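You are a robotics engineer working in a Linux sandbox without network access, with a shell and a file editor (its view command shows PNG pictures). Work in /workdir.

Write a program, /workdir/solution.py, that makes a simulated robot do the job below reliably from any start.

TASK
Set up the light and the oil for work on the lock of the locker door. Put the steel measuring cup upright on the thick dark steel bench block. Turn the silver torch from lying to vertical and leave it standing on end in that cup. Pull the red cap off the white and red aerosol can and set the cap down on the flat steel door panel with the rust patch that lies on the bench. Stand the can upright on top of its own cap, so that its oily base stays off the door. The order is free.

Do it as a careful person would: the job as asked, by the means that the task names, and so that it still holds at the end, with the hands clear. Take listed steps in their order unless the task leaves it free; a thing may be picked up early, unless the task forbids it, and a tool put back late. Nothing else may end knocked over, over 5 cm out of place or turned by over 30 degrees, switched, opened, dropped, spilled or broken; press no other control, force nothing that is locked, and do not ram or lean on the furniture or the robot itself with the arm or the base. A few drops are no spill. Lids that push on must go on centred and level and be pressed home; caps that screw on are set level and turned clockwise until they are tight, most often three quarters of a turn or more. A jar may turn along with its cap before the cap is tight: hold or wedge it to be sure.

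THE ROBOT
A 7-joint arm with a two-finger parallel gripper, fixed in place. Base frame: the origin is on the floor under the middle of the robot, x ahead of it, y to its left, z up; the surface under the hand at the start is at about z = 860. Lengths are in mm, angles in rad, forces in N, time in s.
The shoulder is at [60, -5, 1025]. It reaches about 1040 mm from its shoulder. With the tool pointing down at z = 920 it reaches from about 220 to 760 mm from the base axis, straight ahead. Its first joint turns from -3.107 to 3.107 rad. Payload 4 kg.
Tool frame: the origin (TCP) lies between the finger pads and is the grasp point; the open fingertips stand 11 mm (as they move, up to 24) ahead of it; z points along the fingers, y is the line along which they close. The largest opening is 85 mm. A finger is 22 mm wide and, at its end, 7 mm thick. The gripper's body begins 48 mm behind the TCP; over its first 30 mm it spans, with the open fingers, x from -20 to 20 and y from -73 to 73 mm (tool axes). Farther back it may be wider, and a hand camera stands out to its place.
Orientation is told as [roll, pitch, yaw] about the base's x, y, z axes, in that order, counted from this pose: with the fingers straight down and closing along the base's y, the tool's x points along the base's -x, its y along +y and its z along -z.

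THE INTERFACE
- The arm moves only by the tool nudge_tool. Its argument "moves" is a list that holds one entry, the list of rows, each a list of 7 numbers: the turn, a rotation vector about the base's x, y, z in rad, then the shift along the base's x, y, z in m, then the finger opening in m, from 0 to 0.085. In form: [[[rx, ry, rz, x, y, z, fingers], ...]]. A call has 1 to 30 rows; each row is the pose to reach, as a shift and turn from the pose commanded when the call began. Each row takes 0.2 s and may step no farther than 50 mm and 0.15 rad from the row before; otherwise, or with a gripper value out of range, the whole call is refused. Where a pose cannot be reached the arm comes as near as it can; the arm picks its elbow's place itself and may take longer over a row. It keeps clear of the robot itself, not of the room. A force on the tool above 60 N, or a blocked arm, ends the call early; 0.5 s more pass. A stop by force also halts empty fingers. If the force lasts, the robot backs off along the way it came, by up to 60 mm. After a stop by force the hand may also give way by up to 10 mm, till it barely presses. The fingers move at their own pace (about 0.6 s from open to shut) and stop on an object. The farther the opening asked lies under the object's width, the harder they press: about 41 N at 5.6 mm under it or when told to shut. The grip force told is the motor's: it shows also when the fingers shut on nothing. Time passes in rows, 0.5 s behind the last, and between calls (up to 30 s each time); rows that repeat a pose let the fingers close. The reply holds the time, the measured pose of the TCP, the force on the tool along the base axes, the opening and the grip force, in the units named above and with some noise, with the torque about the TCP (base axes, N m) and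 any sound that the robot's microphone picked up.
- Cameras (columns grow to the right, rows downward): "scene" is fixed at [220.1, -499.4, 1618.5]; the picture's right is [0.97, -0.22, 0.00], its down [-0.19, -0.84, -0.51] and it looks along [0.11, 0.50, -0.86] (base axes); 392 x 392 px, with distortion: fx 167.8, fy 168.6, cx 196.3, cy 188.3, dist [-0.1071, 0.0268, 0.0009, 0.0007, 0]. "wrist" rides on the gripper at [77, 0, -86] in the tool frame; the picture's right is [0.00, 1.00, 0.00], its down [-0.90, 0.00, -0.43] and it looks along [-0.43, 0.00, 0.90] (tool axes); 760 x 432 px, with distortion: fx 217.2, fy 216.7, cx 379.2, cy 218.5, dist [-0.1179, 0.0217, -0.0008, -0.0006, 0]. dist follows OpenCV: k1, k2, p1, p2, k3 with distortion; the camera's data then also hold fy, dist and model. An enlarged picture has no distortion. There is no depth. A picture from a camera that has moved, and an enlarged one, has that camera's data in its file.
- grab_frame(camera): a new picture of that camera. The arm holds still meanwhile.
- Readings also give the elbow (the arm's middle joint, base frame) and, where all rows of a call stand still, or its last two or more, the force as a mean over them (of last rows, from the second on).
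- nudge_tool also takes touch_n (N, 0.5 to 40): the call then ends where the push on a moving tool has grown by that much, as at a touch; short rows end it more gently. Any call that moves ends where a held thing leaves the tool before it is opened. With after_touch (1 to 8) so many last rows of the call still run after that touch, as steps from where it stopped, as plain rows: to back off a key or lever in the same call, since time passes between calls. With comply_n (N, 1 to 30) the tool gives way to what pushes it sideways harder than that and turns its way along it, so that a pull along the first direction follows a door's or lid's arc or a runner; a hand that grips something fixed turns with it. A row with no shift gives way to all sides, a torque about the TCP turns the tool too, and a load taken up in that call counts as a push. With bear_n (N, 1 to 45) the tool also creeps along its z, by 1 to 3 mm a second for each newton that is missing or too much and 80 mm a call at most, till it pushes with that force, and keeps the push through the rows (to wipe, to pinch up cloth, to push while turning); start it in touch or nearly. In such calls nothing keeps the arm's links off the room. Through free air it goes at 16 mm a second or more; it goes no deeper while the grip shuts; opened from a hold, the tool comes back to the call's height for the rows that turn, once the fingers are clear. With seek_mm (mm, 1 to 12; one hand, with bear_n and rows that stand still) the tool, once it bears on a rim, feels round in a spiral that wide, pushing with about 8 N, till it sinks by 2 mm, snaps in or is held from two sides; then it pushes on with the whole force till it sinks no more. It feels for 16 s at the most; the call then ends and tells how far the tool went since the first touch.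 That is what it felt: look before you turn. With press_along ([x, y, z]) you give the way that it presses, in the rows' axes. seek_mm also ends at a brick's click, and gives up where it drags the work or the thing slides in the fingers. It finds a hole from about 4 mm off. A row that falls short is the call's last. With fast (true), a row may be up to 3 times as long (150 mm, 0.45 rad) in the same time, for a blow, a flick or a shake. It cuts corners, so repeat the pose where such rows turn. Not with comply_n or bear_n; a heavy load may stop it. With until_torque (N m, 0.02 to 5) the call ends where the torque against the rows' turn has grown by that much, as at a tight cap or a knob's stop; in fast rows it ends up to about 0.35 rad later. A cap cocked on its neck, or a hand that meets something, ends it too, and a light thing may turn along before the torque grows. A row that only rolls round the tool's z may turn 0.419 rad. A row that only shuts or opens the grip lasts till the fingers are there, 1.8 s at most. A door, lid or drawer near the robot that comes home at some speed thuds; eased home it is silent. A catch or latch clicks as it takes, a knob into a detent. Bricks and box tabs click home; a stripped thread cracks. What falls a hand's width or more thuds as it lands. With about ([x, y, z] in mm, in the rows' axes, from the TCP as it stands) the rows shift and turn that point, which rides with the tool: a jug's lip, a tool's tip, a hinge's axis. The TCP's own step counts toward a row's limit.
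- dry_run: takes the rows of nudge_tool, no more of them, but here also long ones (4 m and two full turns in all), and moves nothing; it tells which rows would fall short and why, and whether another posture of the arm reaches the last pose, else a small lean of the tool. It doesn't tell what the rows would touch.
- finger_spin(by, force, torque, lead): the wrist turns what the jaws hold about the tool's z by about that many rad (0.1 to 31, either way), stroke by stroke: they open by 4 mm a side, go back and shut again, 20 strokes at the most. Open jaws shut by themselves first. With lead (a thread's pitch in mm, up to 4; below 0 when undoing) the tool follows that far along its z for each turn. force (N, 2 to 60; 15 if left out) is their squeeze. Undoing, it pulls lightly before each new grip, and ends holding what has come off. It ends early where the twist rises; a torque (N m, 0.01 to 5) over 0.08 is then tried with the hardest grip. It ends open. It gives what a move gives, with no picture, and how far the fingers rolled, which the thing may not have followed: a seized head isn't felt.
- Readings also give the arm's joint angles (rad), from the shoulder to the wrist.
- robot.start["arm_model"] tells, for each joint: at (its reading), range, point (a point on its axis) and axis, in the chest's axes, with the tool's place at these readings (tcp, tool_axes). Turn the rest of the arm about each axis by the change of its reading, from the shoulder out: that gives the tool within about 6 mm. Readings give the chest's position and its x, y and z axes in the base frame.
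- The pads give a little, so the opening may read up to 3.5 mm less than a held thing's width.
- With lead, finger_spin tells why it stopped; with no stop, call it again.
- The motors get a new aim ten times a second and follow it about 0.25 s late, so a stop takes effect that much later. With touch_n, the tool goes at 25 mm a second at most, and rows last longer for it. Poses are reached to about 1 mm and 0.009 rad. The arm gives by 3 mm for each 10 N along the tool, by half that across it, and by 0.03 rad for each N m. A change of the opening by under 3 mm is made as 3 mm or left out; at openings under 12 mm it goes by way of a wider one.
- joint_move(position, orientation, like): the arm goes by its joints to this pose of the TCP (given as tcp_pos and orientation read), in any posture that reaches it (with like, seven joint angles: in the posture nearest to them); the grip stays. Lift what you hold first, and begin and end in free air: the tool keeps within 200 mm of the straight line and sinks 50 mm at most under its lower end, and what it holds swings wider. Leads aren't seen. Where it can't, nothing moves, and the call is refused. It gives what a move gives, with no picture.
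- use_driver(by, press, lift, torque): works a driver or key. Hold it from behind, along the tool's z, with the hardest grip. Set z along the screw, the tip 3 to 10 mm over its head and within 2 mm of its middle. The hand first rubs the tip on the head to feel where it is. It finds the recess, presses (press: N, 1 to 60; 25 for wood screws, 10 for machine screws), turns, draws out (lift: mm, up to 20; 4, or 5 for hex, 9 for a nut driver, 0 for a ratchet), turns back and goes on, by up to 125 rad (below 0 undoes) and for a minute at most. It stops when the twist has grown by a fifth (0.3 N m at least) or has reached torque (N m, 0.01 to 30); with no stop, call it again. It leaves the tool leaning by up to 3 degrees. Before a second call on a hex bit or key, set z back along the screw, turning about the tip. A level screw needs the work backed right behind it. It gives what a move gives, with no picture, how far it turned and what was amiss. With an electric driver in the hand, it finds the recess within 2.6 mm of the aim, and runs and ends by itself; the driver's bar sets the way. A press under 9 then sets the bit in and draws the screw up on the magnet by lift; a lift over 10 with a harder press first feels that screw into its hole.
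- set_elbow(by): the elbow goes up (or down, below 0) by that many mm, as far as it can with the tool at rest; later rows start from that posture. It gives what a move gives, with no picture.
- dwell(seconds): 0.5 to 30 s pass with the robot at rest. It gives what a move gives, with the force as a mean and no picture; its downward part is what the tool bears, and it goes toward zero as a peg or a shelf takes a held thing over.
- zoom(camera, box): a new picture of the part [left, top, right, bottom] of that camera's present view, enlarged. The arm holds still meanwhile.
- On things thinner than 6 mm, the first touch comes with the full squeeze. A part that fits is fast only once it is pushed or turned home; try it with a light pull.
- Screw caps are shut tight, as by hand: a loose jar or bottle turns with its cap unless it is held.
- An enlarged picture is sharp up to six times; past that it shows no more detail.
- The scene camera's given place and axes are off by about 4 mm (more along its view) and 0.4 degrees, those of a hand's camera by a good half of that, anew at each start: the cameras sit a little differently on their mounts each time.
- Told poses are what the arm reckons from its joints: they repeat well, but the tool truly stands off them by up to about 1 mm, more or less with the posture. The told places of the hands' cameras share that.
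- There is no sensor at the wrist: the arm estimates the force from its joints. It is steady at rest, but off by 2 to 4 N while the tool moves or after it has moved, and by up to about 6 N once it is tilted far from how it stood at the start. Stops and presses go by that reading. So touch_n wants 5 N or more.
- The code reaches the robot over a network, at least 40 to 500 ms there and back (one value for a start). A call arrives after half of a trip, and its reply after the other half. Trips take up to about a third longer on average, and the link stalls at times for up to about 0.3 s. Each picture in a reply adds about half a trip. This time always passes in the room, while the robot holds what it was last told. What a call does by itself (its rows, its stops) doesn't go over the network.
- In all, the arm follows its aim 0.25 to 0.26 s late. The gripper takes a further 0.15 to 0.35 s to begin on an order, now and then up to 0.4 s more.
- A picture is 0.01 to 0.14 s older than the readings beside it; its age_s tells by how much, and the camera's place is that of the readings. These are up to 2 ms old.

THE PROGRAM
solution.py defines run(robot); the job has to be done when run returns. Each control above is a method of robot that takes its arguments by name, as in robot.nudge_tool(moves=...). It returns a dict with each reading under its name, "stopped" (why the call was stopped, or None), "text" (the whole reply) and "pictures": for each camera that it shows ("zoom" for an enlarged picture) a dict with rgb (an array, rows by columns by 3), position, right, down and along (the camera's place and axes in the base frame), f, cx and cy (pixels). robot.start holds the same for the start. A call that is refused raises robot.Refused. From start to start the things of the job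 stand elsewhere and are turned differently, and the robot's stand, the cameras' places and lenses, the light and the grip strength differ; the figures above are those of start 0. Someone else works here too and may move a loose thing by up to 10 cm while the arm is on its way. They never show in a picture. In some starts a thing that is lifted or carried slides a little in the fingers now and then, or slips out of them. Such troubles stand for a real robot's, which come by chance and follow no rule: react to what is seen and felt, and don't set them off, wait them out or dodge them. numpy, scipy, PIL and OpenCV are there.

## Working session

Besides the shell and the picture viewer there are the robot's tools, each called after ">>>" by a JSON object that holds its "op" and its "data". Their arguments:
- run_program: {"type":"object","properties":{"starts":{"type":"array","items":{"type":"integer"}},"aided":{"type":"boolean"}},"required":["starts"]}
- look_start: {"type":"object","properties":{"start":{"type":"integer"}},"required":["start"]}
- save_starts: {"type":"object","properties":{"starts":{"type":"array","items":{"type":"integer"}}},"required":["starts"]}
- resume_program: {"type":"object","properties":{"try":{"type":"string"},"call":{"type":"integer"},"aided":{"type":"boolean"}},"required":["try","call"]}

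Start 0 reads:
time: 0.0
tcp_pos: [405.4, 154.4, 1236.7]
orientation: [0.0, 0.0, 0.0]
wrist_force: [0.0, 0.0, 0.0]
ft_torque: [0.0, 0.0, 0.0]
width: 85.1
grasp_force: 0.1
joint angles: [0.052, 0.237, -0.543, 1.004, 0.131, 1.93, 2.606]
elbow: [156.1, -1.0, 1434.0]
chest position: [-0.2, -0.1, 1024.8]
chest axes: [[1.0, -0.0002, 0.0], [0.0002, 1.0, 0.0], [0.0, 0.0, 1.0]]
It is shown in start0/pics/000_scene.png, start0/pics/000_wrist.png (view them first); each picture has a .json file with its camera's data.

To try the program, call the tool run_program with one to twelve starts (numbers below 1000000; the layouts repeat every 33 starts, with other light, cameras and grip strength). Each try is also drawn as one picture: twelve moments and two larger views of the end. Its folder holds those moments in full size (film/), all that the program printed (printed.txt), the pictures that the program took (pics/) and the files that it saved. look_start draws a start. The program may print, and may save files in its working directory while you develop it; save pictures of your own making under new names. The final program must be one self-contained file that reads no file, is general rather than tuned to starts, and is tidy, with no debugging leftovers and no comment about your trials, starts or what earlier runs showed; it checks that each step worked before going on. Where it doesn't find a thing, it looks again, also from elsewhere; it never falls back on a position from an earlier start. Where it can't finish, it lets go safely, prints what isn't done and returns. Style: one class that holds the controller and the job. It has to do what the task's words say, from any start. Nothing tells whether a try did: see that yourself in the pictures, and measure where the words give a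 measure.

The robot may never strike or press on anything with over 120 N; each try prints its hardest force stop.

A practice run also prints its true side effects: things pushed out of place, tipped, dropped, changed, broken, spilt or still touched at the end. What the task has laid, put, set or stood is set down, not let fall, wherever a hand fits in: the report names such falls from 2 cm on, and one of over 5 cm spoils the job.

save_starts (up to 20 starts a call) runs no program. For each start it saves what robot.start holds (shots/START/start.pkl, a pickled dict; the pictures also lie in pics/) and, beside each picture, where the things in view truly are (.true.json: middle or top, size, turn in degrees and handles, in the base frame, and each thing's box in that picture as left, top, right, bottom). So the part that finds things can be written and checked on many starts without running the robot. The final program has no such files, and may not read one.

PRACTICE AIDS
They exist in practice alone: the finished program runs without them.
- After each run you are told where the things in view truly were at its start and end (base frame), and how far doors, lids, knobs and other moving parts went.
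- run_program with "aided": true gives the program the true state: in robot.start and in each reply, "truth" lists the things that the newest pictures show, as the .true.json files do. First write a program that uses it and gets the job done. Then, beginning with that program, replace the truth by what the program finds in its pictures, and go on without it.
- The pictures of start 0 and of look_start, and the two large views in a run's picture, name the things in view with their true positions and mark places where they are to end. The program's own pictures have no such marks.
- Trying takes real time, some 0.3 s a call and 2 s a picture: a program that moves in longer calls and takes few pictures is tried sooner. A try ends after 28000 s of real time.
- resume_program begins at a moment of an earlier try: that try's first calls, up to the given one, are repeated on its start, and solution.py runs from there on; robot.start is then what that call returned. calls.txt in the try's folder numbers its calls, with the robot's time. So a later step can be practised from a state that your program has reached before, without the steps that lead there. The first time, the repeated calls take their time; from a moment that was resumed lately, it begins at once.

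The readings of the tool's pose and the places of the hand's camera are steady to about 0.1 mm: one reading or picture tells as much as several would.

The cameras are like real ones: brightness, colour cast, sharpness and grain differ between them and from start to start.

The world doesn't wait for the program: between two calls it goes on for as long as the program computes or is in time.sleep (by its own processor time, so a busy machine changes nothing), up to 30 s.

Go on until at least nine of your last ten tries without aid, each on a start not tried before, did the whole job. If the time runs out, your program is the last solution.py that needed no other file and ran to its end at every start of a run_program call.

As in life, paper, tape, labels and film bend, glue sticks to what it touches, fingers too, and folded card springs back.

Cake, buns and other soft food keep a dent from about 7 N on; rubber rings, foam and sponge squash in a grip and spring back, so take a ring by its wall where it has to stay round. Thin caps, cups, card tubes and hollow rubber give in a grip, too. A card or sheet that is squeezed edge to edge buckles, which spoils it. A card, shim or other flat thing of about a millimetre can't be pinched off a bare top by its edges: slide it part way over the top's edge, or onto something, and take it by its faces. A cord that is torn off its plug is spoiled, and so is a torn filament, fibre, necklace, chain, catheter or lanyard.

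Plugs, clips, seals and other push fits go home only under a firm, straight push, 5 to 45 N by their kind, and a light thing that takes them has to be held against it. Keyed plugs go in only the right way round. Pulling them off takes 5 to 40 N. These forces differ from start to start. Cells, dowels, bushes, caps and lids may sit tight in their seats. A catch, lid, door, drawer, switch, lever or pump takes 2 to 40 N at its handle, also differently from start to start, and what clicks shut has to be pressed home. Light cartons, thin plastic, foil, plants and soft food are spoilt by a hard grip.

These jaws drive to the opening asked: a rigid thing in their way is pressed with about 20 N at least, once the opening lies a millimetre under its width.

```bash
cd /workdir; ls -laR . | head -50; cat start0/pics/*.json; nproc; free -g; python3 -c "import cv2, scipy, numpy; print(cv2.__version__, scipy.__version__, numpy.__version__)"; python3 --version; pip list 2>/dev/null
```

```text
.:
total 16
drwxr-xr-x  4 agent agent 4096 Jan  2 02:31 .
drwxr-xr-x 22 root  root  4096 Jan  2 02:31 ..
drwxr-xr-x  2 agent agent 4096 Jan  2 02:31 pics
drwxr-xr-x  3 agent agent 4096 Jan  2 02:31 start0

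./pics:
total 8
drwxr-xr-x 2 agent agent 4096 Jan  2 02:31 .
drwxr-xr-x 4 agent agent 4096 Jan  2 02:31 ..

./start0:
total 12
drwxr-xr-x 3 agent agent 4096 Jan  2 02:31 .
drwxr-xr-x 4 agent agent 4096 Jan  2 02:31 ..
drwxr-xr-x 2 agent agent 4096 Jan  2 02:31 pics

./start0/pics:
total 644
drwxr-xr-x 2 agent agent   4096 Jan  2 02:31 .
drwxr-xr-x 3 agent agent   4096 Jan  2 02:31 ..
-rw-r--r-- 1 agent agent    273 Jan  1  1970 000_scene.json
-rw-r--r-- 1 agent agent 226224 Jan  1  1970 000_scene.png
-rw-r--r-- 1 agent agent    271 Jan  1  1970 000_wrist.json
-rw-r--r-- 1 agent agent 409820 Jan  1  1970 000_wrist.png
{"position": [220.1, -499.4, 1618.5], "right": [0.9748, -0.2229, 0.0], "down": [-0.1913, -0.8364, -0.5136], "along": [0.1145, 0.5007, -0.858], "f": 167.8, "cx": 196.3, "cy": 188.3, "fy": 168.6, "dist": [-0.1071, 0.0268, 0.0009, 0.0007, 0], "model": "radial", "age_s": 0.05}{"position": [329.0, 153.0, 1324.2], "right": [0.0002, 1.0, 0.0002], "down": [0.9028, -0.0002, 0.4302], "along": [0.4302, -0.0, -0.9028], "f": 217.2, "cx": 379.2, "cy": 218.5, "fy": 216.7, "dist": [-0.1179, 0.0217, -0.0008, -0.0006, 0], "model": "radial", "age_s": 0.026}2
               total        used        free      shared  buff/cache   available
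Mem:               3           0           3           0           0           3
Swap:              0           0           0
4.12.0 1.16.1 2.3.5
Python 3.13.15
```

View /workdir/start0/pics/000_scene.png

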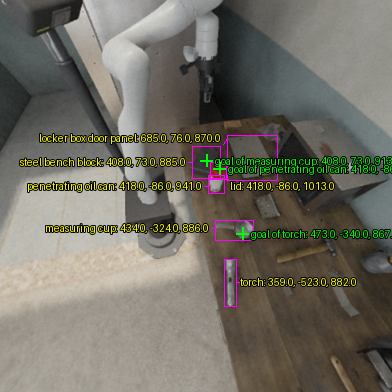

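View /workdir/start0/pics/000_wrist.png

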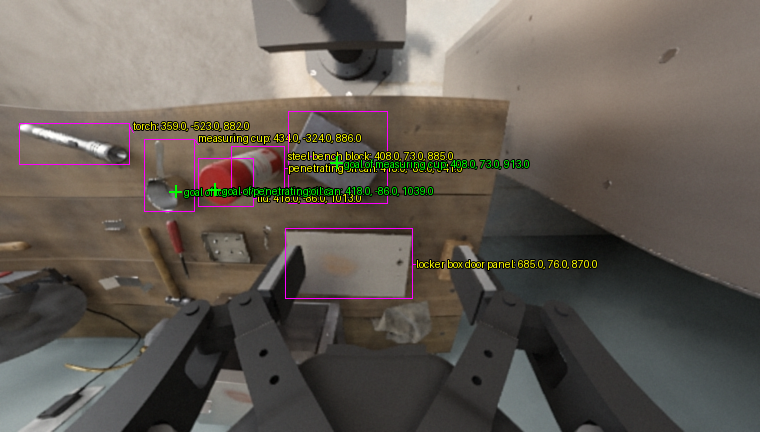

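>>> {"op": "save_starts", "data": {"starts": [0,1,2,3,4,5,6,7,8,9,10,11,12,13,14,15,16,17,18,19]}}

```text
shots/0: start.pkl, pics/000_scene.true.json, pics/000_wrist.true.json
shots/1: start.pkl, pics/000_scene.true.json, pics/000_wrist.true.json
shots/2: start.pkl, pics/000_scene.true.json, pics/000_wrist.true.json
shots/3: start.pkl, pics/000_scene.true.json, pics/000_wrist.true.json
shots/4: start.pkl, pics/000_scene.true.json, pics/000_wrist.true.json
shots/5: start.pkl, pics/000_scene.true.json, pics/000_wrist.true.json
shots/6: start.pkl, pics/000_scene.true.json, pics/000_wrist.true.json
shots/7: start.pkl, pics/000_scene.true.json, pics/000_wrist.true.json
shots/8: start.pkl, pics/000_scene.true.json, pics/000_wrist.true.json
shots/9: start.pkl, pics/000_scene.true.json, pics/000_wrist.true.json
shots/10: start.pkl, pics/000_scene.true.json, pics/000_wrist.true.json
shots/11: start.pkl, pics/000_scene.true.json, pics/000_wrist.true.json
shots/12: start.pkl, pics/000_scene.true.json, pics/000_wrist.true.json
shots/13: start.pkl, pics/000_scene.true.json, pics/000_wrist.true.json
shots/14: start.pkl, pics/000_scene.true.json, pics/000_wrist.true.json
shots/15: start.pkl, pics/000_scene.true.json, pics/000_wrist.true.json
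shots/16: start.pkl, pics/000_scene.true.json, pics/000_wrist.true.json
shots/17: start.pkl, pics/000_scene.true.json, pics/000_wrist.true.json
shots/18: start.pkl, pics/000_scene.true.json, pics/000_wrist.true.json
shots/19: start.pkl, pics/000_scene.true.json, pics/000_wrist.true.json
```

```bash
cd /workdir; ls -R shots/0; cat shots/0/pics/000_scene.true.json; echo; cat shots/0/pics/000_wrist.true.json; echo; python3 -c "
import pickle
d=pickle.load(open('shots/0/start.pkl','rb'))
for k,v in d.items():
    if k=='pictures':
        for c,p in v.items():
            print(c,{a:(b if a!='rgb' else b.shape) for a,b in p.items()})
    else: print(k,v)
"
```

```text
shots/0:
pics
start.pkl

shots/0/pics:
000_scene.json
000_scene.png
000_scene.true.json
000_wrist.json
000_wrist.png
000_wrist.true.json
{"time_s": 0.0, "things": [{"name": "measuring cup", "centre": [434.0, -324.0, 886.0], "size": [165.0, 78.0, 52.0], "yaw": 158.0, "tilt": 0, "foot_top_z": [860.0, 912.0], "handles": [[388.0, -306.0, 910.0]], "box": [215, 220, 253, 240]}, {"name": "steel bench block", "centre": [408.0, 73.0, 885.0], "size": [160.0, 110.0, 50.0], "yaw": 57.0, "tilt": 0, "foot_top_z": [860.0, 910.0], "box": [192, 146, 220, 178]}, {"name": "torch", "centre": [359.0, -523.0, 882.0], "size": [167.0, 44.0, 44.0], "yaw": 73.0, "tilt": 0, "foot_top_z": [860.0, 904.0], "handles": [[353.0, -546.0, 878.0]], "box": [224, 259, 236, 306]}, {"name": "penetrating oil can", "centre": [418.0, -86.0, 941.0], "size": [66.0, 66.0, 162.0], "yaw": -134.0, "tilt": 0, "foot_top_z": [860.0, 1021.0], "box": [208, 175, 224, 193]}, {"name": "locker box door panel", "centre": [685.0, 76.0, 870.0], "size": [307.0, 20.0, 201.0], "yaw": -92.0, "tilt": 90, "foot_top_z": [860.0, 880.0], "box": [227, 135, 277, 180]}, {"name": "lid",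 "centre": [418.0, -86.0, 1013.0], "size": [66.0, 66.0, 46.0], "yaw": -134.0, "tilt": 0, "foot_top_z": [990.0, 1036.0], "box": [210, 162, 226, 179]}]}
{"time_s": 0.0, "things": [{"name": "measuring cup", "centre": [434.0, -324.0, 886.0], "size": [165.0, 78.0, 52.0], "yaw": 158.0, "tilt": 0, "foot_top_z": [860.0, 912.0], "handles": [[388.0, -306.0, 910.0]], "box": [144, 139, 194, 211]}, {"name": "steel bench block", "centre": [408.0, 73.0, 885.0], "size": [160.0, 110.0, 50.0], "yaw": 57.0, "tilt": 0, "foot_top_z": [860.0, 910.0], "box": [288, 111, 387, 203]}, {"name": "torch", "centre": [359.0, -523.0, 882.0], "size": [167.0, 44.0, 44.0], "yaw": 73.0, "tilt": 0, "foot_top_z": [860.0, 904.0], "handles": [[353.0, -546.0, 878.0]], "box": [19, 123, 129, 164]}, {"name": "penetrating oil can", "centre": [418.0, -86.0, 941.0], "size": [66.0, 66.0, 162.0], "yaw": -134.0, "tilt": 0, "foot_top_z": [860.0, 1021.0], "box": [231, 146, 284, 192]}, {"name": "locker box door panel", "centre": [685.0, 76.0, 870.0], "size": [307.0, 20.0, 201.0], "yaw": -92.0, "tilt": 90, "foot_top_z": [860.0, 880.0], "box": [285, 228, 412, 298]}, {"name": "lid", "centre": [418.0, -86.0, 1013.0], "size": [66.0, 66.0, 46.0], "yaw": -134.0, "tilt": 0, "foot_top_z": [990.0, 1036.0], "box": [198, 158, 253, 206]}]}
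stopped None
text time: 0.0
tcp_pos: [405.4, 154.4, 1236.7]
orientation: [0.0, 0.0, 0.0]
wrist_force: [0.0, 0.0, 0.0]
ft_torque: [0.0, 0.0, 0.0]
width: 85.1
grasp_force: 0.1
joint angles: [0.052, 0.237, -0.543, 1.004, 0.131, 1.93, 2.606]
elbow: [156.1, -1.0, 1434.0]
chest position: [-0.2, -0.1, 1024.8]
chest axes: [[1.0, -0.0002, 0.0], [0.0002, 1.0, 0.0], [0.0, 0.0, 1.0]]
time 0.0
tcp_pos [405.4, 154.4, 1236.7]
orientation [0.0, 0.0, 0.0]
wrist_force [0.0, 0.0, 0.0]
ft_torque [0.0, 0.0, 0.0]
width 85.1
grasp_force 0.1
joint angles [0.052, 0.237, -0.543, 1.004, 0.131, 1.93, 2.606]
elbow [156.1, -1.0, 1434.0]
chest position [-0.2, -0.1, 1024.8]
chest axes [[1.0, -0.0002, 0.0], [0.0002, 1.0, 0.0], [0.0, 0.0, 1.0]]
scene {'position': array([ 220.1, -499.4, 1618.5]), 'right': array([ 0.9748, -0.2229,  0.    ]), 'down': array([-0.1913, -0.8364, -0.5136]), 'along': array([ 0.1145,  0.5007, -0.858 ]), 'f': 167.8, 'cx': 196.3, 'cy': 188.3, 'fy': 168.6, 'dist': array([-0.1071,  0.0268,  0.0009,  0.0007,  0.    ]), 'model': 'radial', 'age_s': 0.05, 'rgb': (392, 392, 3)}
wrist {'position': array([ 329. ,  153. , 1324.2]), 'right': array([2.e-04, 1.e+00, 2.e-04]), 'down': array([ 9.028e-01, -2.000e-04,  4.302e-01]), 'along': array([ 0.4302, -0.    , -0.9028]), 'f': 217.2, 'cx': 379.2, 'cy': 218.5, 'fy': 216.7, 'dist': array([-0.1179,  0.0217, -0.0008, -0.0006,  0.    ]), 'model': 'radial', 'age_s': 0.026, 'rgb': (432, 760, 3)}
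arm_model {'at': [0.05184, 0.23789, -0.54245, 1.00304, 0.13038, 1.93121, 2.6056], 'range': [[-3.05433, 3.05433], [-2.19911, 2.19911], [-3.05433, 3.05433], [0.03491, 2.53073], [-3.05433, 3.05433], [-2.04204, 2.04204], [-3.05433, 3.05433]], 'point': [[60.0, 0.0, -128.4], [60.3, -5.4, 0.0], [110.1, -9.2, 204.5], [156.1, -1.3, 409.7], [320.4, 103.5, 483.9], [405.6, 154.2, 521.3], [405.5, 154.4, 353.8]], 'axis': [[0.0, 0.0, 1.0], [-0.0518, 0.9987, 0.0], [-0.2353, -0.0122, -0.9718], [-0.5454, 0.8293, 0.1216], [-0.8048, -0.4776, -0.3524], [-0.5103, 0.86, 0.0], [0.0002, 0.0, 1.0]], 'slides': [False, False, False, False, False, False, False], 'tcp': [405.4, 154.4, 211.8], 'tool_axes': [[-1.0, 0.0004, 0.0002], [0.0004, 1.0, 0.0], [-0.0002, 0.0, -1.0]]}
```

>>> {"op": "save_starts", "data": {"starts": [20,21,22,23,24,25,26,27,28,29,30,31,32]}}

```text
shots/20: start.pkl, pics/000_scene.true.json, pics/000_wrist.true.json
shots/21: start.pkl, pics/000_scene.true.json, pics/000_wrist.true.json
shots/22: start.pkl, pics/000_scene.true.json, pics/000_wrist.true.json
shots/23: start.pkl, pics/000_scene.true.json, pics/000_wrist.true.json
shots/24: start.pkl, pics/000_scene.true.json, pics/000_wrist.true.json
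shots/25: start.pkl, pics/000_scene.true.json, pics/000_wrist.true.json
shots/26: start.pkl, pics/000_scene.true.json, pics/000_wrist.true.json
shots/27: start.pkl, pics/000_scene.true.json, pics/000_wrist.true.json
shots/28: start.pkl, pics/000_scene.true.json, pics/000_wrist.true.json
shots/29: start.pkl, pics/000_scene.true.json, pics/000_wrist.true.json
shots/30: start.pkl, pics/000_scene.true.json, pics/000_wrist.true.json
shots/31: start.pkl, pics/000_scene.true.json, pics/000_wrist.true.json
shots/32: start.pkl, pics/000_scene.true.json, pics/000_wrist.true.json
```

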